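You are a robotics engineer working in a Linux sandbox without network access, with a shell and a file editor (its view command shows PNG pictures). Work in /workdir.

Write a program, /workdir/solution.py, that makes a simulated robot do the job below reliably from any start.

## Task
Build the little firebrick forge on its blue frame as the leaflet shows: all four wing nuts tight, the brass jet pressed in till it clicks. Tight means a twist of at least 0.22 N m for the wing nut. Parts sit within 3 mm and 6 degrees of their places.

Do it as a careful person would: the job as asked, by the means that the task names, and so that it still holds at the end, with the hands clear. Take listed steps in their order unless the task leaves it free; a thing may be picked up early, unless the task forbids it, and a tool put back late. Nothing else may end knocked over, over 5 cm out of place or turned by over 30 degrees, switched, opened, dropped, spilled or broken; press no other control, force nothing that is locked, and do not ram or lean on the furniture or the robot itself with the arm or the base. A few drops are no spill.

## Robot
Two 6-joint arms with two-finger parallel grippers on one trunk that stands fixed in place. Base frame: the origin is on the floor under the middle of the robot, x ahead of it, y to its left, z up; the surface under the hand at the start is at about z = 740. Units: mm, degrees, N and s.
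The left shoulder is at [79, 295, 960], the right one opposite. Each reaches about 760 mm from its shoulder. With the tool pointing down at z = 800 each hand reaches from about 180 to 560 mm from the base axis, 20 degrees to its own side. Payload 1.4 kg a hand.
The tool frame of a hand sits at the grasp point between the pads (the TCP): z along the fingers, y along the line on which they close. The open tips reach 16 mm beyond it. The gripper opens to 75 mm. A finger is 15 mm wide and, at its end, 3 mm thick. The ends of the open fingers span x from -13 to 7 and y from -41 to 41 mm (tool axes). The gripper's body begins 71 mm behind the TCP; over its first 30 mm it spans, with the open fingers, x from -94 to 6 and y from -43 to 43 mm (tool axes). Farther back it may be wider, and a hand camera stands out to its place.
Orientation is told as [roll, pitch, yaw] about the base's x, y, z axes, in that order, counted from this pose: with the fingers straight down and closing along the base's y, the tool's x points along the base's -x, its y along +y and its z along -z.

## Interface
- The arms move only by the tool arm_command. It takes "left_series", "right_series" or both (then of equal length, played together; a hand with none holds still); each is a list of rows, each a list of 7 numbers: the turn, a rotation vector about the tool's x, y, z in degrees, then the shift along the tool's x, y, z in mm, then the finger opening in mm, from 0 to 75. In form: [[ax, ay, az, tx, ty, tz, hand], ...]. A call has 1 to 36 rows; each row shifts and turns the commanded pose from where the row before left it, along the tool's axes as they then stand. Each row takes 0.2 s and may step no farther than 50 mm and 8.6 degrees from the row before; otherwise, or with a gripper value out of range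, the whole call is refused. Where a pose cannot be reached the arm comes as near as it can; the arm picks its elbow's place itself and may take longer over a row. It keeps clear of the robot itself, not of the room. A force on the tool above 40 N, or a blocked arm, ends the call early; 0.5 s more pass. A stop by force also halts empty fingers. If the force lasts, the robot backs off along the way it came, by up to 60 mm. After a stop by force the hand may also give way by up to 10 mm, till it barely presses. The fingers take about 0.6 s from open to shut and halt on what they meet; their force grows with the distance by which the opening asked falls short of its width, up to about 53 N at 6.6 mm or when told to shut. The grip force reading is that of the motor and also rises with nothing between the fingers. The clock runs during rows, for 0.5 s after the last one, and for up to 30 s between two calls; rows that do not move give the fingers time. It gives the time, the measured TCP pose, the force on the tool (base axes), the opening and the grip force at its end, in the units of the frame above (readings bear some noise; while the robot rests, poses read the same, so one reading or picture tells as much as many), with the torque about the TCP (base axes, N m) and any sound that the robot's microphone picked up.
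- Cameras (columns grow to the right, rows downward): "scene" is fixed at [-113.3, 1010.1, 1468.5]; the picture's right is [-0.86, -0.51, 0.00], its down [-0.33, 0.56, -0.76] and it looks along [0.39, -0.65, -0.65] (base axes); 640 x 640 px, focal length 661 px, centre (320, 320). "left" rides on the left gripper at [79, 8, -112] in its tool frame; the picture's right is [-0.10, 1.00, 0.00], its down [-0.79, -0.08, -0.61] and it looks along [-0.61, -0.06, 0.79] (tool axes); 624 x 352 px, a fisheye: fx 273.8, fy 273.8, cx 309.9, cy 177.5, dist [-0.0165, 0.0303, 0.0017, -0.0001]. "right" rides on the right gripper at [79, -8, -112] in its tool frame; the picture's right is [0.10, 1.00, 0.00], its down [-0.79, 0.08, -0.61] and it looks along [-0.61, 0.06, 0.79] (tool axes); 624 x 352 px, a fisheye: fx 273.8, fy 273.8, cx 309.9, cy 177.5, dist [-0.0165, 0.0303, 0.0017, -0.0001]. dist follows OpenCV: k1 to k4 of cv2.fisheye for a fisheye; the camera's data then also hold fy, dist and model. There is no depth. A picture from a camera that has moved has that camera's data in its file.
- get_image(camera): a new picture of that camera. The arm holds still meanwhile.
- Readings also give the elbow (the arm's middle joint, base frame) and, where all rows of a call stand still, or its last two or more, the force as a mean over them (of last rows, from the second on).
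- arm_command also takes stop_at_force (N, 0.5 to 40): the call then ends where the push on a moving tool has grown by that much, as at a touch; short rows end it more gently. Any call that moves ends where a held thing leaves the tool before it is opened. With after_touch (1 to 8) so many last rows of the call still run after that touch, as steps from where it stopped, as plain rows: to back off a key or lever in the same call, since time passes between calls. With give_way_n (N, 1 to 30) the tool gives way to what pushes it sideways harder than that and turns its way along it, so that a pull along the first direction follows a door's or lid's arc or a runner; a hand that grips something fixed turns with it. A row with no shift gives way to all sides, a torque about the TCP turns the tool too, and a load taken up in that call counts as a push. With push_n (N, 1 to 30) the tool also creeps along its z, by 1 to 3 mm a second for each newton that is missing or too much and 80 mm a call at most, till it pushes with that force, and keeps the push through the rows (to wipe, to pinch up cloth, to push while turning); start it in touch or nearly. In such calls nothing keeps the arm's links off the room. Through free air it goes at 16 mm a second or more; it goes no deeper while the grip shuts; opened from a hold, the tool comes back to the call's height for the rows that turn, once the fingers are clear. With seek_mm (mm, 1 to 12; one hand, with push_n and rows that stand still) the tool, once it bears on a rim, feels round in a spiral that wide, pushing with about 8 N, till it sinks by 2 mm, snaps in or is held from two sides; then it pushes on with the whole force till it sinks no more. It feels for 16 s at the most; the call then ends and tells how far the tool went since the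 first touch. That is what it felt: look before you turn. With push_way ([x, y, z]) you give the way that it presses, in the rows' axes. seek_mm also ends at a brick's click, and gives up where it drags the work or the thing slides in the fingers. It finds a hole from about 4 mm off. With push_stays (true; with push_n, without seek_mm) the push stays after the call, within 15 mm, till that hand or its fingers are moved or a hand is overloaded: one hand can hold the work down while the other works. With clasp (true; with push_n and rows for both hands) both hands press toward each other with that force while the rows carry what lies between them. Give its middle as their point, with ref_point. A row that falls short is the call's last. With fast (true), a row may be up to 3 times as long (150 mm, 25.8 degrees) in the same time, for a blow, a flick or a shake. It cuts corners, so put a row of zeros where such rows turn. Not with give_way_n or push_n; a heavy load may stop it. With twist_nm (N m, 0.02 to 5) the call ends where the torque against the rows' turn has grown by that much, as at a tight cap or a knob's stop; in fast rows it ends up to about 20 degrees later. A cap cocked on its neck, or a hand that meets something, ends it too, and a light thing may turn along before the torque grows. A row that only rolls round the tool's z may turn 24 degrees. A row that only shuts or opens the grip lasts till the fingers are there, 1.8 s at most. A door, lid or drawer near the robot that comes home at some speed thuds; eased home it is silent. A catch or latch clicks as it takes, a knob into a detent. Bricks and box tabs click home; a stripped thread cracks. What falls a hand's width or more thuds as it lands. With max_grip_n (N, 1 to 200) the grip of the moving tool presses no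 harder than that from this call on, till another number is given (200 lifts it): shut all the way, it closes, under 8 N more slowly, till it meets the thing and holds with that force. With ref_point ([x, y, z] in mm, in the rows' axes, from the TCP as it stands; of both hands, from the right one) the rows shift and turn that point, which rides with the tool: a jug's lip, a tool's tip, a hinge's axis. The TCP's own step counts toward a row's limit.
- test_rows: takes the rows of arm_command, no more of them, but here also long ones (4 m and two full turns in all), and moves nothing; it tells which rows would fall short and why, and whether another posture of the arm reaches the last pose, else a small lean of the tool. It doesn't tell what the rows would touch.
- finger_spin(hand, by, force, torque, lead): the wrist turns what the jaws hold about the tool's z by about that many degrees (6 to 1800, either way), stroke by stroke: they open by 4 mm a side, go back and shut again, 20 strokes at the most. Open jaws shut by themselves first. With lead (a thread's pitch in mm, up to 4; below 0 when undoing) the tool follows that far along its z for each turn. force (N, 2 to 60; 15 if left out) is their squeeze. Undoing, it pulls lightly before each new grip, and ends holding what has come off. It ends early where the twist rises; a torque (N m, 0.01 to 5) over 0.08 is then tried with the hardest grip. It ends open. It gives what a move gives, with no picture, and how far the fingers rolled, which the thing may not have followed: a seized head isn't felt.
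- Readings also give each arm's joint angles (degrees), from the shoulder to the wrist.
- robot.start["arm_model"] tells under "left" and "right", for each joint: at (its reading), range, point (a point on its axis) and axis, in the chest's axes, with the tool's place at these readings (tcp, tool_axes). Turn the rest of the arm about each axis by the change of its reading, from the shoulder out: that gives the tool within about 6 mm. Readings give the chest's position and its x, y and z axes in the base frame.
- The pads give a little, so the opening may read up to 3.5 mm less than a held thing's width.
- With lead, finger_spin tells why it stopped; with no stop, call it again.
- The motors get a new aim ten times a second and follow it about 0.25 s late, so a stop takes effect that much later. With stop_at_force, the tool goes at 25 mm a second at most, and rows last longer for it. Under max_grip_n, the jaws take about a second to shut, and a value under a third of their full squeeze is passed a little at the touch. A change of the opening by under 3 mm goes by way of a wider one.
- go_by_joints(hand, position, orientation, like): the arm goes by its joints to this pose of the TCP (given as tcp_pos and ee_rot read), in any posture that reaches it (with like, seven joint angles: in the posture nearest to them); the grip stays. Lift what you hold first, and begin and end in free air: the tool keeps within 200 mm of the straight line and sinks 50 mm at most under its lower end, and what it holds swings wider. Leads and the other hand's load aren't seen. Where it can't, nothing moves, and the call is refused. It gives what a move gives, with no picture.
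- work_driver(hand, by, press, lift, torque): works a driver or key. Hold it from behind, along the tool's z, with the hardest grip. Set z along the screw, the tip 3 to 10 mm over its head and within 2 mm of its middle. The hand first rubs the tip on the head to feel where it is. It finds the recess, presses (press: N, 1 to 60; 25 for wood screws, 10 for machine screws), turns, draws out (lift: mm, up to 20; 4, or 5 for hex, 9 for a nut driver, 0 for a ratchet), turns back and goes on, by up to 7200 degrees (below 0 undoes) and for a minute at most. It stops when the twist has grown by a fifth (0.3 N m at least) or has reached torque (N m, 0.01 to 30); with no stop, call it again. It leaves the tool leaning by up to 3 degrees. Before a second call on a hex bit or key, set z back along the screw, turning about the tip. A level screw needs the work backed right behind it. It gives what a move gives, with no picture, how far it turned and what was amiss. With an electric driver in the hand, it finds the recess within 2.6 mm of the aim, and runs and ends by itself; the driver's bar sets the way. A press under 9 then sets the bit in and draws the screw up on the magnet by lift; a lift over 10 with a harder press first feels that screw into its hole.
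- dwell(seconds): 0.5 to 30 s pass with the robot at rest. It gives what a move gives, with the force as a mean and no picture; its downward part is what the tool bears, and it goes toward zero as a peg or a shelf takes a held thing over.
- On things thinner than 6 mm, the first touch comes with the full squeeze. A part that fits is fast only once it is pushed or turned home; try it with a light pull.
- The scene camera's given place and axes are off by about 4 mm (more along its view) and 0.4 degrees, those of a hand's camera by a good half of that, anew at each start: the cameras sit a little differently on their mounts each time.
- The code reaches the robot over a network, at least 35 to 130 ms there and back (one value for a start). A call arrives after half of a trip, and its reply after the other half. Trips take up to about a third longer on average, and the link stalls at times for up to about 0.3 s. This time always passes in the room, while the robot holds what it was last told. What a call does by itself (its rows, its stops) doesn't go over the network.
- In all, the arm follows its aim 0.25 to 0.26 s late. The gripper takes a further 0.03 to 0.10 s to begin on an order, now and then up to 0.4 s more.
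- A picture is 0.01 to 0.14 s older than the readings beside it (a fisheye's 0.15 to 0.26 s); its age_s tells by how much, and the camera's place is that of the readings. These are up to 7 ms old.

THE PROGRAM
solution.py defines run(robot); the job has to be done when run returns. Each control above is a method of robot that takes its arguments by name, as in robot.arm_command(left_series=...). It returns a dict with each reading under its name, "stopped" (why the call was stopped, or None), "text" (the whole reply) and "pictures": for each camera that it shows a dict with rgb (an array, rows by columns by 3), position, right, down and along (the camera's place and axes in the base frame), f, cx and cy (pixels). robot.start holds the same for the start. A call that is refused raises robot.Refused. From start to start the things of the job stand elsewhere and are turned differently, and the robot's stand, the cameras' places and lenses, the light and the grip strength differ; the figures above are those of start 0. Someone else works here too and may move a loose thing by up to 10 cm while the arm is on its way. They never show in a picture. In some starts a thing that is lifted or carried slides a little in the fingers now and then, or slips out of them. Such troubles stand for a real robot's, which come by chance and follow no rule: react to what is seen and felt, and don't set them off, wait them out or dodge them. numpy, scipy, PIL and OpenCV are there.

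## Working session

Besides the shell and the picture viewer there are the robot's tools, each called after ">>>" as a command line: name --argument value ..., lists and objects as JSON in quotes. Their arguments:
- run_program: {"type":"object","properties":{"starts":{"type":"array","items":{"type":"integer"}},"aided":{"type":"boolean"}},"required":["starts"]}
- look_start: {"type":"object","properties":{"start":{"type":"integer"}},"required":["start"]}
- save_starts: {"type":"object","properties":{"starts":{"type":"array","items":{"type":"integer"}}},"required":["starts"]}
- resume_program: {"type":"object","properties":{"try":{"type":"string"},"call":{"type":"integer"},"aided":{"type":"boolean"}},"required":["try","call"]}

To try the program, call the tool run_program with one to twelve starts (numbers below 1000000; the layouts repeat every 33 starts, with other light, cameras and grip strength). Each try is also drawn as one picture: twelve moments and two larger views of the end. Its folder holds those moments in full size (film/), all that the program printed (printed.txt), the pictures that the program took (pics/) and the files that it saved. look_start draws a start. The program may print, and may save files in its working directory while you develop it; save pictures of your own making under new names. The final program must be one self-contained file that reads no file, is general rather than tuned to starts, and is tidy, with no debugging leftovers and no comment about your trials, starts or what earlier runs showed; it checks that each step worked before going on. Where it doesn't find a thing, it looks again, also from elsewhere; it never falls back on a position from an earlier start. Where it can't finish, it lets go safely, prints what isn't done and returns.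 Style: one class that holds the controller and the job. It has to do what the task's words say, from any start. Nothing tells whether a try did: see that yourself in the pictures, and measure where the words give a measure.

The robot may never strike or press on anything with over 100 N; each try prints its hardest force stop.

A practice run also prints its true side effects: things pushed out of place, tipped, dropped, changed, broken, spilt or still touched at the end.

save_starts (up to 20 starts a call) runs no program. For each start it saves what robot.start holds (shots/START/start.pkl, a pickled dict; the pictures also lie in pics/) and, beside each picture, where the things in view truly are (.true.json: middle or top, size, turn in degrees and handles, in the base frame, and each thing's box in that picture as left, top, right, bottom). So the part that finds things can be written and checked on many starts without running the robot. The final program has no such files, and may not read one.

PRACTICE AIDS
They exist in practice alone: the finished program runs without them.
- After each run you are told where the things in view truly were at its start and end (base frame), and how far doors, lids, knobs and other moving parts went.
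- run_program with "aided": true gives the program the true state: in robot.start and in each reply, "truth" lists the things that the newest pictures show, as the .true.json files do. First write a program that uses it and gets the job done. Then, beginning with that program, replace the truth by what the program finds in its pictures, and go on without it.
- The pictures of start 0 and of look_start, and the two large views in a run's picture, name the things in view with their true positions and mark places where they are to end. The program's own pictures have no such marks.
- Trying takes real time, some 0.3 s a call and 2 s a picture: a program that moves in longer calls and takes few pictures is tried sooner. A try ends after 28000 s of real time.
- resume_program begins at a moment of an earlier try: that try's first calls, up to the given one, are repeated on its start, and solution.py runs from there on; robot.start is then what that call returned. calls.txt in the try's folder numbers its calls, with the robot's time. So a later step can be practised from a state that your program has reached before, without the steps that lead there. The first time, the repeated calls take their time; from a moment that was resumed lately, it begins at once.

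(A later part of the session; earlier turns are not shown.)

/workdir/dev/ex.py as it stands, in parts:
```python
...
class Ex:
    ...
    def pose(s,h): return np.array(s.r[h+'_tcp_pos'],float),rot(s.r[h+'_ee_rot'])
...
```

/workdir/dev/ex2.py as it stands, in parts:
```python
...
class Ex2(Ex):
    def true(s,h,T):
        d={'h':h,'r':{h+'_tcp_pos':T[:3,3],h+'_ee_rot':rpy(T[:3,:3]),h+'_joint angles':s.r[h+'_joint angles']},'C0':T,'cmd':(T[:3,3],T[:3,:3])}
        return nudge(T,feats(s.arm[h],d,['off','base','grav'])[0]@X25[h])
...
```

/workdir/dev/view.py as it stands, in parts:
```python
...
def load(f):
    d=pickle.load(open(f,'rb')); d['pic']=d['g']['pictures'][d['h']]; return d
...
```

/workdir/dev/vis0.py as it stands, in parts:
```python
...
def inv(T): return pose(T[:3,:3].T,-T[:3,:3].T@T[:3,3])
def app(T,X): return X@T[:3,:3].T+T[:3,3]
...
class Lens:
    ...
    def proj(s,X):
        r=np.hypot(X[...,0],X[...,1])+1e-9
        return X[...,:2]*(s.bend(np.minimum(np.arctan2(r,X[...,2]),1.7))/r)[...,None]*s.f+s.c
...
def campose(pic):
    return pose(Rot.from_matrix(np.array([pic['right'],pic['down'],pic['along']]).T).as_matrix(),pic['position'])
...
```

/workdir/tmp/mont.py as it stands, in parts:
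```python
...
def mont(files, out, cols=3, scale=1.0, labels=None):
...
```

```bash
cd /workdir; cat dev/kin.py dev/ex.py dev/ex2.py dev/view.py; cat solution.py
```

```text
import numpy as np
from scipy.spatial.transform import Rotation as Rot
DOWN=np.diag([-1.,1,-1])
def rot(rpy): return Rot.from_euler('xyz',rpy,degrees=True).as_matrix()@DOWN
def rpy(R): return Rot.from_matrix(R@DOWN).as_euler('xyz',degrees=True)
def skew(a): return np.array([[0,-a[2],a[1]],[a[2],0,-a[0]],[-a[1],a[0],0]])
def expm(w):
    t=np.linalg.norm(w)
    if t<1e-12: return np.eye(3)
    K=skew(np.asarray(w)/t); return np.eye(3)+np.sin(t)*K+(1-np.cos(t))*K@K
def logm(R): return Rot.from_matrix(R).as_rotvec()
IDX=[0,1,3,4,5,6]
class Arm:
    def __init__(s,start,h):
        m=start['arm_model'][h]; c=np.array(start['chest position'])
        s.at=np.array(m['at'])[IDX]; s.range=np.array(m['range'])[IDX]
        s.pt=np.array(m['point'])[IDX]+c; s.ax=np.array(m['axis'])[IDX]; s.ax/=np.linalg.norm(s.ax,axis=1)[:,None]
        s.tcp=np.array(m['tcp'])+c; s.R=Rot.from_matrix(np.array(m['tool_axes']).T).as_matrix()
    def fk(s,q,full=False):
        R=np.eye(3); t=np.zeros(3); P=[];A=[]
        for i in range(6):
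            P.append(R@s.pt[i]+t); A.append(R@s.ax[i])
            Ri=expm(s.ax[i]*np.radians(q[i]-s.at[i])); t=t+R@(s.pt[i]-Ri@s.pt[i]); R=R@Ri
        if full: return R@s.tcp+t,R@s.R,np.array(P),np.array(A)
        return R@s.tcp+t,R@s.R
    def ik(s,p,R,q=None):
        q=s.at.copy() if q is None else np.array(q,float)
        for it in range(60):
            pp,RR,P,A=s.fk(q,True)
            e=np.r_[p-pp,200*logm(R@RR.T)]
            if np.linalg.norm(e)<.02: break
            J=np.vstack([np.cross(A,pp-P).T,200*A.T])
            d=np.degrees(np.linalg.solve(J.T@J+25*np.eye(6),J.T@e)); d*=min(1,20/np.abs(d).max())
            q=q+d
        return q,np.linalg.norm(e),min((q-s.range[:,0]).min(),(s.range[:,1]-q).min())
import numpy as np, pickle, time, os
from kin import *
CAM={'left':np.array([79,8,-112.]),'right':np.array([79,-8,-112.])}
def tool(yaw,tilt=0,roll=0):
    "yaw about vertical, tilt forward (fingers pointing away)"
    return Rot.from_euler('ZYZ',[yaw,-tilt,roll],degrees=True).as_matrix()@DOWN
class Ex:
    def __init__(s,robot,start=None):
        s.robot=robot; s.r=robot.start; st=start or robot.start
        s.arm={h:Arm(st,h) for h in CAM}; s.cmd={h:s.pose(h) for h in CAM}; s.open={h:75 for h in CAM}; s.n=0; s.t0=time.time()
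    def pose(s,h): return np.array(s.r[h+'_tcp_pos'],float),rot(s.r[h+'_ee_rot'])
    def q(s,h): return np.array(s.r[h+'_joint angles'])[IDX]
    def play(s,h,poses,**kw):
        p,R=s.cmd[h]; rows=[]
        for p2,R2 in poses:
            rows.append([*np.degrees(logm(R.T@R2)),*(R.T@(p2-p)),s.open[h]]); p,R=p2,R2
        for i in range(0,len(rows),36):
            s.r=s.robot.arm_command(**{h+'_series':np.array(rows[i:i+36]).tolist()},**kw)
            if s.r['stopped']:
                print('STOP',s.r['stopped'][:90]); s.cmd[h]=s.pose(h); return False
        s.cmd[h]=(p,R); return True
    def goto(s,h,p,R,step=45,**kw):
        a=s.arm[h]; p=np.array(p,float)
        q0=a.ik(*s.cmd[h],s.q(h))[0]; q1,e,m=a.ik(p,R)
        if e>.5 or m<0.5: print('unreachable',h,p,np.round(q1),e); return False
        for n in range(1,200):
            P=[s.cmd[h]]+[a.fk(q0+(q1-q0)*(k+1)/n) for k in range(n)]
            if all(np.linalg.norm(x[0]-y[0])<step and np.linalg.norm(logm(x[1].T@y[1]))<.145 for x,y in zip(P,P[1:])): break
        return s.play(h,P[1:]+[P[-1]],**kw)
    def line(s,h,p,R=None,step=20,hold=0,**kw):
        p0,R0=s.cmd[h]; R=R0 if R is None else R; w=logm(R0.T@R); p=np.array(p,float)
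        n=int(max(np.linalg.norm(p-p0)/step,np.linalg.norm(w)/.14))+1
        return s.play(h,[(p0+(p-p0)*min(k+1,n)/n,R0@expm(w*min(k+1,n)/n)) for k in range(n+hold)],**kw)
    def snap(s,h,tag=''):
        r=s.robot.get_image(camera=h); s.n+=1
        pickle.dump({'h':h,'tag':tag,'r':{k:v for k,v in s.r.items() if k!='pictures'},'g':r,'cmd':s.cmd.get(h)},open(f'snap{s.n:03d}.pkl','wb'))
        return r
    def bearing(s,h,p): return np.degrees(np.arctan2(p[1]-s.arm[h].pt[0][1],p[0]-s.arm[h].pt[0][0]))
from ex import *
from vis0 import *
exec(open('/workdir/tmp/kfit.py').read().split('for s in sys.argv')[0])
X25={'left':np.r_[0.44,-0.05,-0.22,-0.43,1.16,-5.18,-1.81,-2.87,-1.62,-0.03,-0.57,0.04,0.04,0.25,1.05],'right':np.r_[0.06,0.38,0.47,0.64,0.59,-0.81,4.1,1.17,0.08,0.06,-1.17,0.05,-0.04,0.54,0.81]}
class Ex2(Ex):
    def true(s,h,T):
        d={'h':h,'r':{h+'_tcp_pos':T[:3,3],h+'_ee_rot':rpy(T[:3,:3]),h+'_joint angles':s.r[h+'_joint angles']},'C0':T,'cmd':(T[:3,3],T[:3,:3])}
        return nudge(T,feats(s.arm[h],d,['off','base','grav'])[0]@X25[h])
    def aim(s,h,p,R):
        G=pose(R,p); T=G
        for i in range(3): T=T@inv(s.true(h,T))@G
        return T[:3,3],T[:3,:3]
    def go(s,h,p,R,tag=None,**kw):
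        ok=s.line(h,*s.aim(h,p,R),**kw)
        if tag: s.say(h,tag)
        return ok
    def say(s,h,tag):
        p,R=s.pose(h); T=s.true(h,pose(R,p)); r=s.r
        print(tag,r['time'],T[:3,3].round(1),'lag',(s.cmd[h][0]-p).round(1),'F',r.get(h+'_mean force',r[h+'_ft_force']),r[h+'_torque'],r[h+'_opening'],r[h+'_gripper_force'],{k:v for k,v in r.items() if not k.startswith(('left','right','chest','time','text','truth','pictures','stop')) and v})
    def grip(s,h,o,n=5,**kw):
        s.open[h]=o; s.play(h,[s.cmd[h]]*n,**kw); s.say(h,'grip')
import pickle,cv2,numpy as np,sys,glob
sys.path.insert(0,'/workdir/tmp')
from mont import mont
def load(f):
    d=pickle.load(open(f,'rb')); d['pic']=d['g']['pictures'][d['h']]; return d
def undist(pic,f=400,size=(1000,640),pitch=0,yaw=0):
    from scipy.spatial.transform import Rotation as Rot
    K=np.array([[pic['f'],0,pic['cx']],[0,pic['fy'],pic['cy']],[0,0,1]])
    P=np.array([[f,0,size[0]/2],[0,f,size[1]/2],[0,0,1.]])
    R=Rot.from_euler('xy',[pitch,yaw],degrees=True).as_matrix()
    m=cv2.fisheye.initUndistortRectifyMap(K,np.array(pic['dist']),R,P,size,cv2.CV_32F)
    return cv2.remap(pic['rgb'],*m,cv2.INTER_CUBIC)[::-1,::-1,::-1].copy()
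import sys; sys.path.insert(0,'/workdir/dev')
from ex2 import *
def run(robot):
    e=Ex2(robot); pickle.dump(robot.start,open('start.pkl','wb'))
    e.open['left']=0
    e.goto('left',[300,300,980],tool(-10,20)); e.goto('right',[300,-200,980],tool(20,10))
    e.goto('left',[300,80,1100],tool(-70,72))
    c=np.array([330,-120,1010.])
    for o in (75,0):
        e.open['right']=o
        for y in [-100,-75,-50,-25,0,25,50,75,100][::1 if o else -1]:
            R=tool(33,5,y); e.line('right',c+R@[44,0,0],R,hold=3); e.snap('left',f'other{o}')
    for o in (0,75):
        e.open['right']=o
        for y in [0,60,-60]:
            R=tool(85,60,y); e.line('right',c+[0,40,60]+R@[44,0,0],R,hold=3); e.snap('left',f'other{o}')
    e.goto('left',[300,300,980],tool(-10,20))
    e.goto('right',[300,-650,1100],tool(-70,75))
    for o in [75,65,55,38,25,14,7,0]:
        e.open['right']=o; e.play('right',[e.cmd['right']]*4); e.snap('right',f'open{o}')
```

```bash
cd /workdir; cat dev/vis0.py tmp/kfit.py tmp/mont.py
```

```text
import numpy as np, cv2
from kin import *
def pose(R=np.eye(3),p=(0,0,0)):
    T=np.eye(4); T[:3,:3]=R; T[:3,3]=p; return T
def inv(T): return pose(T[:3,:3].T,-T[:3,:3].T@T[:3,3])
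def app(T,X): return X@T[:3,:3].T+T[:3,3]
def rz(d): return expm([0,0,np.radians(d)])
def nudge(T,d): return T@pose(expm(d[3:]),d[:3])
def diff(A,B):
    D=inv(A)@B; return np.r_[D[:3,3],logm(D[:3,:3])]
class Lens:
    def __init__(s,pic):
        s.f=np.array([pic['f'],pic.get('fy',pic['f'])]); s.c=np.array([pic['cx'],pic['cy']]); s.k=np.array(pic['dist'])
        s.th=np.linspace(0,1.7,400); s.td=s.bend(s.th)
    def bend(s,t):
        t2=t*t; k=s.k; return t*(1+t2*(k[0]+t2*(k[1]+t2*(k[2]+t2*k[3]))))
    def proj(s,X):
        r=np.hypot(X[...,0],X[...,1])+1e-9
        return X[...,:2]*(s.bend(np.minimum(np.arctan2(r,X[...,2]),1.7))/r)[...,None]*s.f+s.c
    def jac(s,X):
        u=s.proj(X); return u,np.stack([(s.proj(X+e*.01)-u)*100 for e in np.eye(3)],-1)
    def ray(s,u):
        m=(np.asarray(u,float)-s.c)/s.f; r=np.linalg.norm(m,axis=-1)+1e-9; t=np.interp(r,s.td,s.th)
        return np.concatenate([m*(np.sin(t)/r)[...,None],np.cos(t)[...,None]],-1)
def campose(pic):
    return pose(Rot.from_matrix(np.array([pic['right'],pic['down'],pic['along']]).T).as_matrix(),pic['position'])
class Shape:
    def __init__(s,boxes=(),cones=(),rings=(),step=3.):
        s.boxes=np.array(boxes,float).reshape(-1,3,2); s.cones=np.array(cones,float).reshape(-1,6) # x y r0 z0 r1 z1
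        P=[];T=[];s.step=step;G=[]
        for bi,b in enumerate(s.boxes):
            for a in range(3):
                n=max(int((b[a,1]-b[a,0])/step),1); t=b[a,0]+(np.arange(n)+.5)/n*(b[a,1]-b[a,0])
                for i in range(2):
                    for j in range(2):
                        X=np.zeros((n,3)); X[:,a]=t; X[:,(a+1)%3]=b[(a+1)%3,i]; X[:,(a+2)%3]=b[(a+2)%3,j]
                        P.append(X); T.append(np.tile(np.eye(3)[a],(n,1)))
        for x,y,r,z in sorted(set(list(rings)+[(c[0],c[1],c[2],c[3]) for c in s.cones]+[(c[0],c[1],c[4],c[5]) for c in s.cones])):
            a=np.linspace(0,2*np.pi,max(int(2*np.pi*r/step),12),endpoint=False)
            P.append(np.c_[x+r*np.cos(a),y+r*np.sin(a),a*0+z]); T.append(np.c_[-np.sin(a),np.cos(a),a*0])
        s.P=np.vstack(P); s.T=np.vstack(T)
    def edges(s,eye):
        P=[s.P];T=[s.T]
        for x,y,r0,z0,r1,z1 in s.cones:
            k=(r1-r0)/(z1-z0); d=np.hypot(eye[0]-x,eye[1]-y); c=(r0+k*(eye[2]-z0))/d
            if abs(c)>=1: continue
            n=max(int((z1-z0)/s.step),1); t=(np.arange(n)+.5)/n
            for sg in (1,-1):
                a=np.arctan2(eye[1]-y,eye[0]-x)+sg*np.arccos(c); u=np.array([np.cos(a),np.sin(a),0])
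                A=np.array([x,y,z0])+r0*u; B=np.array([x,y,z1])+r1*u
                P.append(A+t[:,None]*(B-A)); T.append(np.tile((B-A)/np.linalg.norm(B-A),(n,1)))
        return np.vstack(P),np.vstack(T)
    def hit(s,eye,D,grow=0.):
        "first parameter t at which eye+t*D enters the shape"
        best=np.full(len(D),np.inf); D=np.where(np.abs(D)<1e-9,1e-9,D); I=1/D
        for b in s.boxes:
            a=(b[:,0]-grow-eye)*I; c=(b[:,1]+grow-eye)*I
            t0=np.minimum(a,c).max(1); t1=np.maximum(a,c).min(1)
            best=np.where((t0<t1)&(t0>0),np.minimum(best,t0),best)
        for x,y,r0,z0,r1,z1 in s.cones:
            n=1 if r0==r1 else 6
            for i in range(n):
                r=min(r0+(r1-r0)*i/n,r0+(r1-r0)*(i+1)/n)+grow
                a=(z0+(z1-z0)*i/n-(grow if i==0 else 0)-eye[2])*I[:,2]; c=(z0+(z1-z0)*(i+1)/n+(grow if i==n-1 else 0)-eye[2])*I[:,2]
                e=eye[:2]-(x,y); A=D[:,0]**2+D[:,1]**2; B=D[:,:2]@e; q=B*B-A*(e@e-r*r); w=np.sqrt(np.maximum(q,0))
                t0=np.maximum(np.minimum(a,c),(-B-w)/A); t1=np.minimum(np.maximum(a,c),(-B+w)/A)
                best=np.where((q>0)&(t0<t1)&(t0>0),np.minimum(best,t0),best)
        return best
def block(x,y,z): return [(-x/2,x/2),(-y/2,y/2),(0,z)]
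def samples(things,C,lens,mask,which=None):
    out=[]
    for i,(sh,T) in enumerate(things):
        if which is not None and i not in which: continue
        P,Tn=sh.edges(app(inv(T),C[:3,3])); W=app(T,P); u=lens.proj(app(inv(C),W))
        ok=(u[:,0]>3)&(u[:,0]<620)&(u[:,1]>3)&(u[:,1]<348); P,Tn,W,u=P[ok],Tn[ok],W[ok],u[ok]
        ok=mask[u[:,1].round().astype(int),u[:,0].round().astype(int)]
        out.append((np.full(ok.sum(),i),P[ok],W[ok],Tn[ok]@T[:3,:3].T))
    I,P,W,Tn=[np.concatenate(x) for x in zip(*out)]
    ok=np.ones(len(I),bool)
    for sh,T in things:
        e=app(inv(T),C[:3,3]); ok&=sh.hit(e,app(inv(T),W)-e,-.1)>1
    I,P,W,Tn=I[ok],P[ok],W[ok],Tn[ok]
    X=app(inv(C),W); u=lens.proj(X); t=lens.proj(X+.1*Tn@C[:3,:3])-u; L=np.linalg.norm(t,axis=1)+1e-9; t/=L[:,None]
    return I,P,u,np.c_[-t[:,1],t[:,0]],L*10
def search(img,u,n,reach,K=3,floor=4):
    s=np.arange(-reach-1.5,reach+1.6,.5); t=np.c_[n[:,1],-n[:,0]]; prof=0
    for o in (-1,0,1):
        m=(u[:,None]+o*t[:,None]+s[None,:,None]*n[:,None]).astype(np.float32)
        prof=prof+cv2.remap(img,m,None,cv2.INTER_CUBIC,borderMode=cv2.BORDER_REPLICATE)/3
    g=np.linalg.norm(prof[:,2:]-prof[:,:-2],axis=2); s=s[1:-1]
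    a,b,c=g[:,:-2],g[:,1:-1],g[:,2:]; pk=np.where((b>a)&(b>=c)&(b>floor),b,0)
    off=s[1:-1]+.25*(a-c)/np.minimum(a-2*b+c,-1e-6)
    k=np.argsort(-pk,1)[:,:K]; return np.take_along_axis(off,k,1),np.take_along_axis(pk,k,1)
def draw(rgb,u,scale=2,col=(0,255,0),flip=True):
    im=cv2.resize(rgb[:,:,::-1],None,fx=scale,fy=scale,interpolation=cv2.INTER_CUBIC)
    for p in ((u+.5)*scale-.5).round().astype(int):
        if 0<=p[0]<im.shape[1] and 0<=p[1]<im.shape[0]: im[p[1],p[0]]=col
    return im[::-1,::-1].copy() if flip else im
import sys; sys.path.insert(0,'/workdir/dev')
from vis0 import *; import pickle
np.set_printoptions(precision=2,suppress=True,linewidth=200)
def feats(a,d,kinds):
    h=d['h']; q=a.ik(np.array(d['r'][h+'_tcp_pos']),rot(d['r'][h+'_ee_rot']),np.array(d['r'][h+'_joint angles'])[IDX])[0]
    p,R,P,A=a.fk(q,True); C=d['C0']; Rc=C[:3,:3]
    tw=lambda ax,pt: np.r_[Rc.T@np.cross(ax,C[:3,3]-pt),Rc.T@ax]*np.pi/180
    J=np.array([tw(A[i],P[i]) for i in range(6)]).T
    F=[];S=[]
    masses=[(1.3,(P[1]+P[2])/2,1),(1.0,(P[2]+P[3])/2,2),(.45,P[4],3),(.4,P[5],4),(.6,P[5]+R[:,2]*40,5)]
    tau=np.array([sum(m*9.81e-3*np.cross(c-P[i],[0,0,-1])@A[i] for m,c,j in masses if j>=i) for i in range(6)])
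    qc=a.ik(*d['cmd'],q)[0]
    for k in kinds:
        if k=='off': F.append(J); S+=[3]*6
        if k=='mount': F.append(np.diag([1,1,1,.01745,.01745,.01745])); S+=[2]*3+[.25]*3
        if k=='MOUNT': F.append(np.diag([1,1,1,.01745,.01745,.01745])); S+=[5]*3+[3]*3
        if k=='gain': F.append(J*np.radians(q-a.at)); S+=[1]*6
        if k=='grav': F.append((J*tau)[:,1:5]); S+=[1]*4
        if k=='sin': F.append(np.c_[J*np.sin(np.radians(q)),J*np.cos(np.radians(q))]); S+=[1]*12
        if k=='sin2': F.append(np.c_[J*np.sin(np.radians(2*q)),J*np.cos(np.radians(2*q))]); S+=[.5]*12
        if k=='lash': F.append((J*np.tanh(tau/.05))[:,1:]); S+=[.5]*5
        if k=='dir': F.append(J*np.sign(d['dq'])); S+=[.5]*6
        if k=='lag': F.append(J*(qc-q)); S+=[1]*6
        if k=='link': F.append(np.array([np.r_[Rc.T@(P[i+1]-P[i])/np.linalg.norm(P[i+1]-P[i]),0,0,0] for i in range(4)]).T); S+=[2]*4
        if k=='base': F.append(np.c_[np.vstack([Rc.T,np.zeros((3,3))]),np.array([tw(e,P[0]) for e in np.eye(3)[:2]]).T]); S+=[3]*3+[1]*2
    return np.hstack(F),np.array(S),J,tau
for s in sys.argv[1:]:
    D,things,st,_=pickle.load(open(f'tmp/cal_{s}.pkl','rb'))
    for h in ('left','right'):
        a=Arm(st,h); E=[d for d in D if d['h']==h]; prev=a.at
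        for d in E:
            q=np.array(d['r'][h+'_joint angles'])[IDX]; d['dq']=q-prev; prev=q
        E=[d for d in E if d['in']>.45]
        print(s,h,len(E))
        for kinds in [['off','mount','base']+k for k in ([],['grav'],['grav','MOUNT'],['grav','gain'],['grav','lash'],['grav','dir'],['grav','lag'],['grav','sin'],['grav','sin2'],['grav','link'],['grav','dir','lash'])]:
            H=0;b=0;L=[]
            for d in E:
                F,S,J,tau=feats(a,d,kinds); y=diff(d['C0'],d['C']); W=np.linalg.inv(np.linalg.inv(d['H']*2+np.eye(6)*1e-6)+np.diag([.1**2]*3+[.0005**2]*3)+J@J.T*.04**2)
                H=H+F.T@W@F; b=b+F.T@W@y; L.append((F,y,W))
            x=np.linalg.solve(H+np.diag(1/S**2),b); r=np.array([y-F@x for F,y,W in L]); chi=np.mean([(y-F@x)@W@(y-F@x) for F,y,W in L])
            print('  ',kinds[3:],'chi %.1f'%chi,np.sqrt((r**2).mean(0))*[1,1,1,57.3,57.3,57.3])
            if len(kinds)==6: print('     ',x)
import sys, cv2, numpy as np
def mont(files, out, cols=3, scale=1.0, labels=None):
    ims=[cv2.imread(f) if isinstance(f,str) else f for f in files]
    if scale!=1: ims=[cv2.resize(i,None,fx=scale,fy=scale,interpolation=cv2.INTER_AREA if scale<1 else cv2.INTER_CUBIC) for i in ims]
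    h=max(i.shape[0] for i in ims); w=max(i.shape[1] for i in ims)
    rows=(len(ims)+cols-1)//cols
    M=np.zeros((rows*h,cols*w,3),np.uint8)
    for k,i in enumerate(ims):
        r,c=divmod(k,cols); M[r*h:r*h+i.shape[0],c*w:c*w+i.shape[1]]=i
        if labels: cv2.putText(M,str(labels[k]),(c*w+4,r*h+16),0,0.55,(0,255,255),2)
    cv2.imwrite(out,M)
if __name__=='__main__':
    mont(sys.argv[4:],sys.argv[1],int(sys.argv[2]),float(sys.argv[3]),labels=[f.split('/')[-1][:-4] if 'shots' not in f else f.split('/')[1] for f in sys.argv[4:]])
```

View /workdir/start0/pics/000_scene.png

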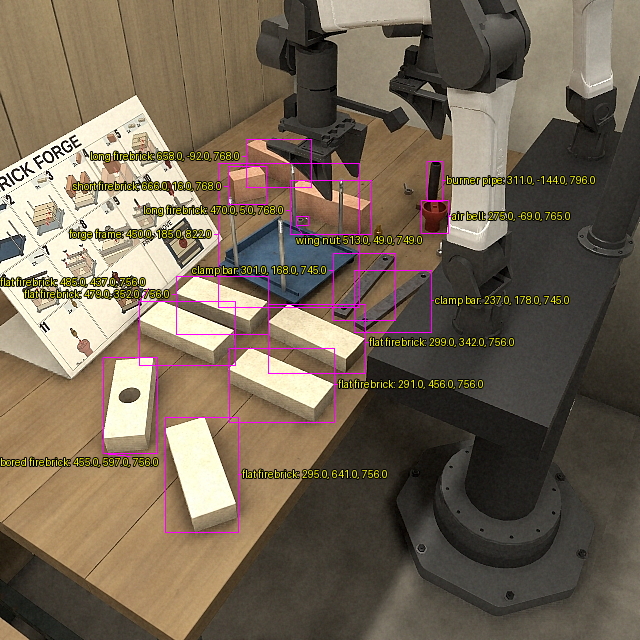

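View /workdir/tmp/m.png

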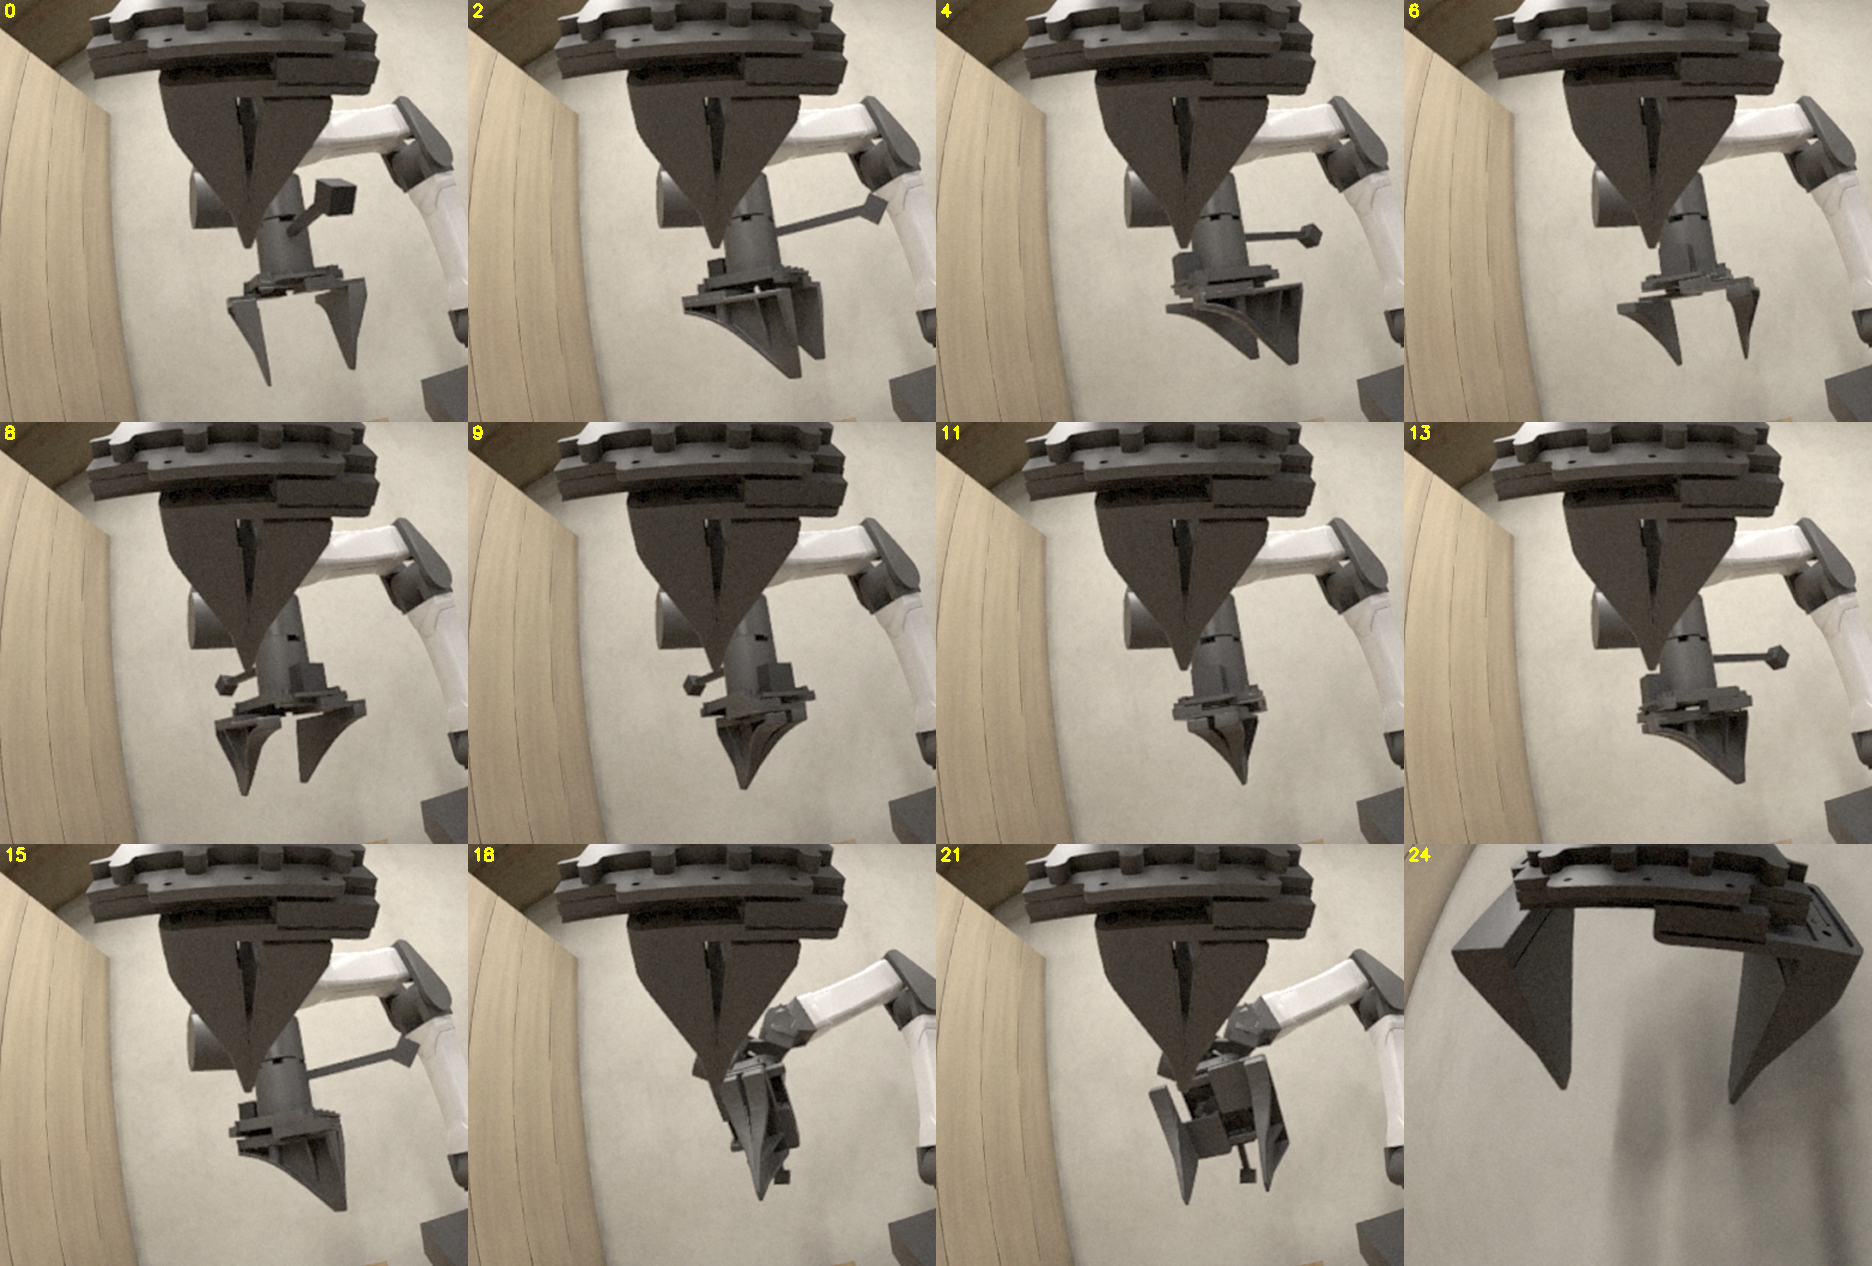

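```bash
cd /workdir; cat shots/0/pics/*scene*.true.json | python3 -c "
import json,sys
d=json.load(sys.stdin)
for t in (d if isinstance(d,list) else d.get('things',d)): print(t)
"; ls shots/0 shots/0/pics; ls runs/010_start25 | head -50
```

```text
{'name': 'forge frame', 'centre': [450.0, 185.0, 822.0], 'size': [190.0, 180.0, 164.0], 'yaw': -97.0, 'tilt': 0, 'foot_top_z': [740.0, 904.0], 'box': [218, 163, 359, 307]}
{'name': 'flat firebrick', 'centre': [299.0, 342.0, 756.0], 'size': [150.0, 55.0, 32.0], 'yaw': -4.0, 'tilt': 0, 'foot_top_z': [740.0, 772.0], 'box': [268, 304, 365, 373]}
{'name': 'flat firebrick', 'centre': [479.0, 352.0, 756.0], 'size': [150.0, 55.0, 32.0], 'yaw': 2.0, 'tilt': 0, 'foot_top_z': [740.0, 772.0], 'box': [176, 276, 268, 334]}
{'name': 'flat firebrick', 'centre': [291.0, 456.0, 756.0], 'size': [150.0, 55.0, 32.0], 'yaw': 0.0, 'tilt': 0, 'foot_top_z': [740.0, 772.0], 'box': [229, 348, 334, 422]}
{'name': 'flat firebrick', 'centre': [485.0, 437.0, 756.0], 'size': [150.0, 55.0, 32.0], 'yaw': 1.0, 'tilt': 0, 'foot_top_z': [740.0, 772.0], 'box': [139, 301, 235, 365]}
{'name': 'flat firebrick', 'centre': [295.0, 641.0, 756.0], 'size': [150.0, 55.0, 32.0], 'yaw': -37.0, 'tilt': 0, 'foot_top_z': [740.0, 772.0], 'box': [165, 417, 238, 532]}
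{'name': 'bored firebrick', 'centre': [455.0, 597.0, 756.0], 'size': [150.0, 55.0, 32.0], 'yaw': -53.0, 'tilt': 0, 'foot_top_z': [740.0, 772.0], 'box': [103, 357, 157, 453]}
{'name': 'long firebrick', 'centre': [470.0, 5.0, 768.0], 'size': [38.0, 165.0, 57.0], 'yaw': -91.0, 'tilt': 0, 'foot_top_z': [740.0, 797.0], 'box': [290, 180, 371, 234]}
{'name': 'clamp bar', 'centre': [237.0, 178.0, 745.0], 'size': [194.0, 25.0, 10.0], 'yaw': -102.0, 'tilt': 0, 'foot_top_z': [740.0, 750.0], 'box': [354, 270, 431, 332]}
{'name': 'long firebrick', 'centre': [658.0, -92.0, 768.0], 'size': [38.0, 165.0, 57.0], 'yaw': -102.0, 'tilt': 0, 'foot_top_z': [740.0, 797.0], 'box': [246, 139, 311, 187]}
{'name': 'clamp bar', 'centre': [301.0, 168.0, 745.0], 'size': [194.0, 25.0, 10.0], 'yaw': -89.0, 'tilt': 0, 'foot_top_z': [740.0, 750.0], 'box': [333, 253, 395, 320]}
{'name': 'short firebrick', 'centre': [666.0, 16.0, 768.0], 'size': [70.0, 38.0, 56.0], 'yaw': 56.0, 'tilt': 0, 'foot_top_z': [740.0, 796.0], 'box': [228, 166, 266, 204]}
{'name': 'burner nozzle', 'centre': [234.0, -286.0, 763.0], 'size': [39.0, 39.0, 46.0], 'yaw': 97.0, 'tilt': 0, 'foot_top_z': [740.0, 786.0]}
{'name': 'burner pipe', 'centre': [311.0, -144.0, 796.0], 'size': [21.0, 21.0, 85.0], 'yaw': -88.0, 'tilt': 0, 'foot_top_z': [754.0, 839.0], 'box': [427, 161, 442, 201]}
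{'name': 'air bell', 'centre': [275.0, -69.0, 765.0], 'size': [46.0, 46.0, 50.0], 'yaw': -64.0, 'tilt': 0, 'foot_top_z': [740.0, 790.0], 'box': [421, 200, 448, 233]}
{'name': 'wing nut', 'centre': [513.0, 49.0, 749.0], 'size': [37.0, 15.0, 17.0], 'yaw': -1.0, 'tilt': 0, 'foot_top_z': [740.0, 757.0], 'box': [296, 216, 308, 225]}
shots/0:
pics
start.pkl

shots/0/pics:
000_left.json
000_left.png
000_left.true.json
000_right.json
000_right.png
000_right.true.json
000_scene.json
000_scene.png
000_scene.true.json
calls.txt
film
film.png
pics
printed.txt
snap001.pkl
snap002.pkl
snap003.pkl
snap004.pkl
snap005.pkl
snap006.pkl
snap007.pkl
snap008.pkl
snap009.pkl
snap010.pkl
snap011.pkl
snap012.pkl
snap013.pkl
snap014.pkl
snap015.pkl
snap016.pkl
snap017.pkl
snap018.pkl
snap019.pkl
snap020.pkl
snap021.pkl
snap022.pkl
snap023.pkl
snap024.pkl
snap025.pkl
snap026.pkl
snap027.pkl
snap028.pkl
snap029.pkl
snap030.pkl
snap031.pkl
snap032.pkl
solution.py
start.pkl
```

```bash
cd /workdir; cat > tmp/carve.py <<'E'
import sys; sys.path.insert(0,'/workdir/dev')
sys.argv=sys.argv[:1]
from ex2 import *
from view import *
st=pickle.load(open('runs/010_start25/start.pkl','rb'))
class R: start=st
e=Ex2(R)
out=[]
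for k in [3,15,16,1,7,12]:
    d=load(f'runs/010_start25/snap{k:03d}.pkl'); e.r=d['r']; pic=d['pic']; L=Lens(pic)
    p,Rl=e.pose('left'); Tl=pose(Rl,p); C=e.true('left',Tl)@inv(Tl)@campose(pic)
    p,Rr=e.pose('right'); T=e.true('right',pose(Rr,p))
    eye=app(inv(T),C[:3,3]); print(k,eye.round(),d['r']['right_opening'])
    a=np.arange(-130,110,.4); z=np.arange(-200,30,.4); A,Z=np.meshgrid(a,z)
    o=d['r']['right_opening']/2
    if abs(eye[1])>abs(eye[0]): X=np.stack([A,A*0+np.sign(eye[1])*o,Z],-1)
    else: X=np.stack([A*0,A,Z],-1)
    u=L.proj(app(inv(C)@T,X)).astype(np.float32)
    im=cv2.remap(pic['rgb'][:,:,::-1],u,None,cv2.INTER_CUBIC); im=(255*(im/255.)**.6).astype(np.uint8)
    for v in range(-120,110,20): x=int((v+130)/.4); im[::3,x]=(0,0,255); cv2.putText(im,str(v),(x,12),0,.4,(255,0,0))
    for v in range(-180,30,20): x=int((v+200)/.4); im[x,::3]=(0,0,255); cv2.putText(im,str(v),(0,x),0,.4,(255,0,0))
    out.append(im)
mont(out,'tmp/m.png',3)
E
python3 tmp/carve.py
```

```text
3 [103. 302. -46.] 75.1
15 [-41. 335. -45.] 0.0
16 [101. 302. -45.] 0.0
1 [283.  83. -47.] 75.1
7 [-366.   92.  -45.] 75.1
12 [-366.   90.  -45.] 0.0
```

View /workdir/tmp/m.png

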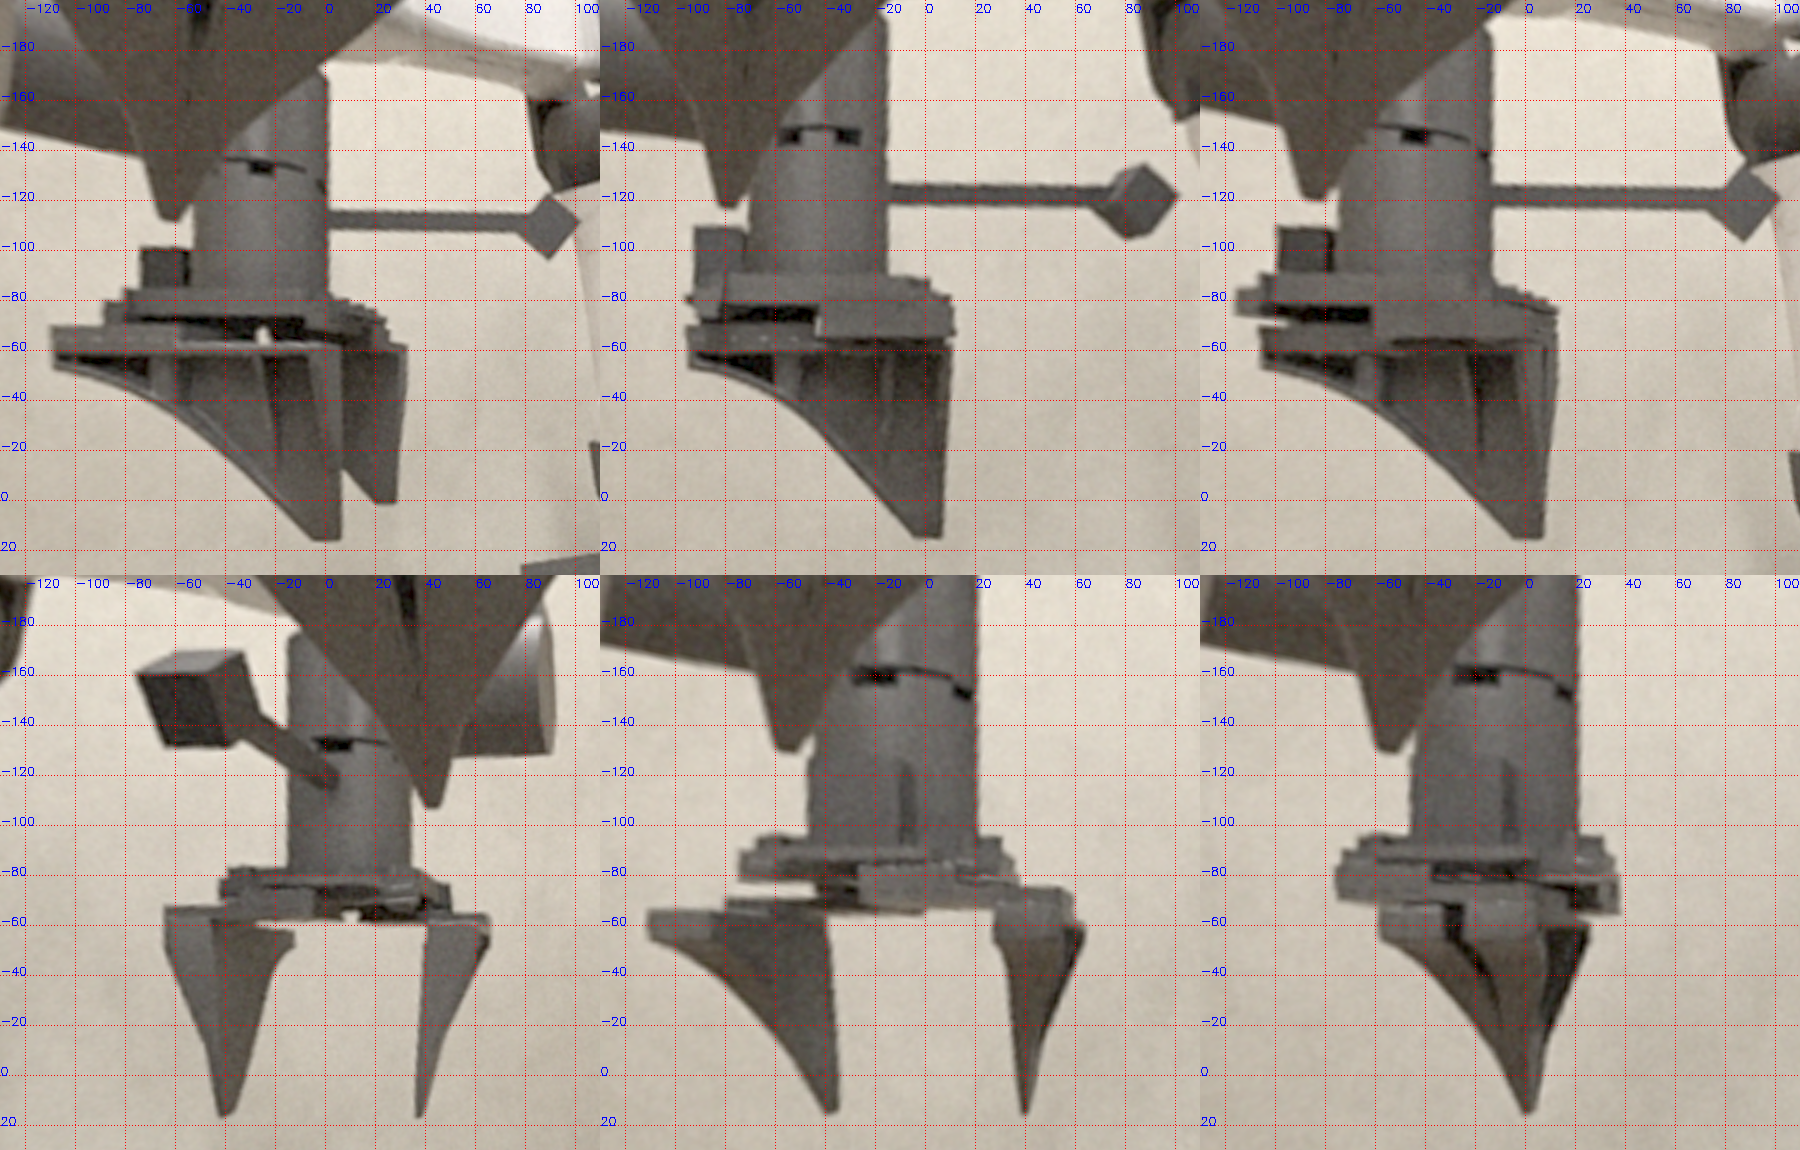

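```bash
cd /workdir
python3 tmp/mont.py tmp/m.png 5 0.6 $(for i in 1 2 3 4 5 6 7 8 9 10 12 13 14 15 16; do echo shots/$i/pics/000_scene.png; done)
python3 - <<'E'
import pickle,json,glob,numpy as np
st=pickle.load(open('/workdir/shots/1/start.pkl','rb'))
print({k:v for k,v in st['pictures']['left'].items() if k!='rgb'})
print({k:v for k,v in st['pictures']['scene'].items() if k!='rgb'})
print(st['arm_model']['left'])
for i in range(0,33,3):
    st=pickle.load(open(f'/workdir/shots/{i}/start.pkl','rb'))
    print(i,st['chest position'],st['chest axes'][0],st['left_tcp_pos'],st['left_ee_rot'],st['right_tcp_pos'],st['right_ee_rot'])
E
```

```text
{'position': array([ 225.9,  390.7, 1087.4]), 'right': array([0.0945, 0.9955, 0.0014]), 'down': array([ 0.7926, -0.0761,  0.6049]), 'along': array([ 0.6023, -0.0561, -0.7963]), 'f': 273.8, 'cx': 309.9, 'cy': 177.5, 'fy': 273.8, 'dist': array([-0.0165,  0.0303,  0.0017, -0.0001]), 'model': 'fisheye', 'age_s': 0.241}
{'position': array([ 150.9, 1166.3, 1590.5]), 'right': array([-0.9456, -0.3254,  0.    ]), 'down': array([-0.1807,  0.5252, -0.8315]), 'along': array([ 0.2705, -0.7863, -0.5555]), 'f': 879.2, 'cx': 320.0, 'cy': 320.0, 'age_s': 0.033}
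{'at': [-16.09, 6.5, 0.0, 98.92, 75.02, 90.22, -15.92], 'range': [[-148.0, 173.0], [-88.0, 118.0], [0.0, 0.0], [2.0, 175.0], [-88.0, 88.0], [2.0, 178.0], [-118.0, 118.0]], 'point': [[60.0, 300.0, -40.9], [79.2, 305.5, 0.0], [79.2, 305.5, 0.0], [107.9, 313.8, 262.3], [350.2, 383.7, 255.0], [387.6, 394.5, 180.7], [349.4, 383.6, 145.7]], 'axis': [[0.0, 0.0, -1.0], [-0.2772, 0.9608, 0.0], [0.0, 0.0, 0.0], [-0.2772, 0.9608, 0.0], [-0.2772, 0.9608, 0.0], [0.9608, 0.2771, -0.0077], [0.0084, -0.0015, 1.0]], 'slides': [False, False, False, False, False, False, False], 'tcp': [304.3, 383.7, 15.1], 'tool_axes': [[-1.0, -0.003, 0.0084], [-0.003, 1.0, 0.0015], [-0.0084, 0.0015, -1.0]]}
0 [0.0, -0.1, 959.9] [1.0, 0.0004, 0.0] [323.5, 224.6, 975.1] [0.0, 0.1, -0.1] [265.1, -55.5, 976.3] [-0.2, 0.4, 0.2]
3 [0.2, 0.0, 960.1] [1.0, 0.0, 0.0] [330.4, 216.6, 977.3] [-0.4, -0.3, 0.0] [317.3, -101.8, 977.1] [0.4, -0.1, 0.1]
6 [-0.2, 0.0, 959.9] [1.0, 0.0, 0.0] [269.0, 51.3, 977.1] [-0.1, -0.5, -0.2] [297.2, -151.8, 999.2] [0.3, 0.0, -0.1]
9 [-0.0, 0.1, 960.0] [1.0, 0.0, 0.0] [321.5, 93.6, 976.1] [-0.4, -0.2, 0.0] [321.6, -228.7, 975.8] [0.5, -0.2, 0.0]
12 [-0.0, 0.1, 960.0] [1.0, 0.0004, 0.0] [308.6, 120.8, 975.2] [0.1, 0.7, -0.2] [292.3, -161.2, 975.6] [0.5, -0.1, 0.0]
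15 [0.0, 0.1, 960.0] [1.0, 0.0, 0.0] [300.5, 144.7, 975.6] [-0.3, 0.0, -0.1] [317.3, -100.3, 976.0] [0.5, 0.1, 0.1]
18 [0.1, 0.1, 959.9] [1.0, 0.0, 0.0] [277.7, 438.0, 973.0] [0.6, 0.2, 0.1] [304.0, -134.9, 999.6] [0.2, 0.2, 0.2]
21 [0.0, -0.1, 960.0] [1.0, 0.0004, 0.0] [297.2, 150.9, 1005.0] [-0.4, 0.0, 0.1] [310.0, -119.2, 975.9] [0.1, 0.2, 0.5]
24 [0.1, -0.1, 959.9] [1.0, 0.0004, 0.0] [277.7, 441.5, 1004.1] [0.8, 0.0, 0.3] [245.0, -482.7, 974.5] [-0.7, 0.1, -0.2]
27 [-0.1, 0.0, 960.0] [1.0, 0.0, 0.0] [284.3, 176.0, 1027.9] [0.1, -0.2, -0.1] [273.1, -446.9, 974.5] [-0.6, 0.0, -0.1]
30 [0.0, -0.0, 959.8] [1.0, 0.0004, 0.0] [311.0, 243.3, 977.1] [-0.5, -0.6, 0.1] [296.4, -410.1, 975.5] [-0.7, 0.0, -0.2]
```

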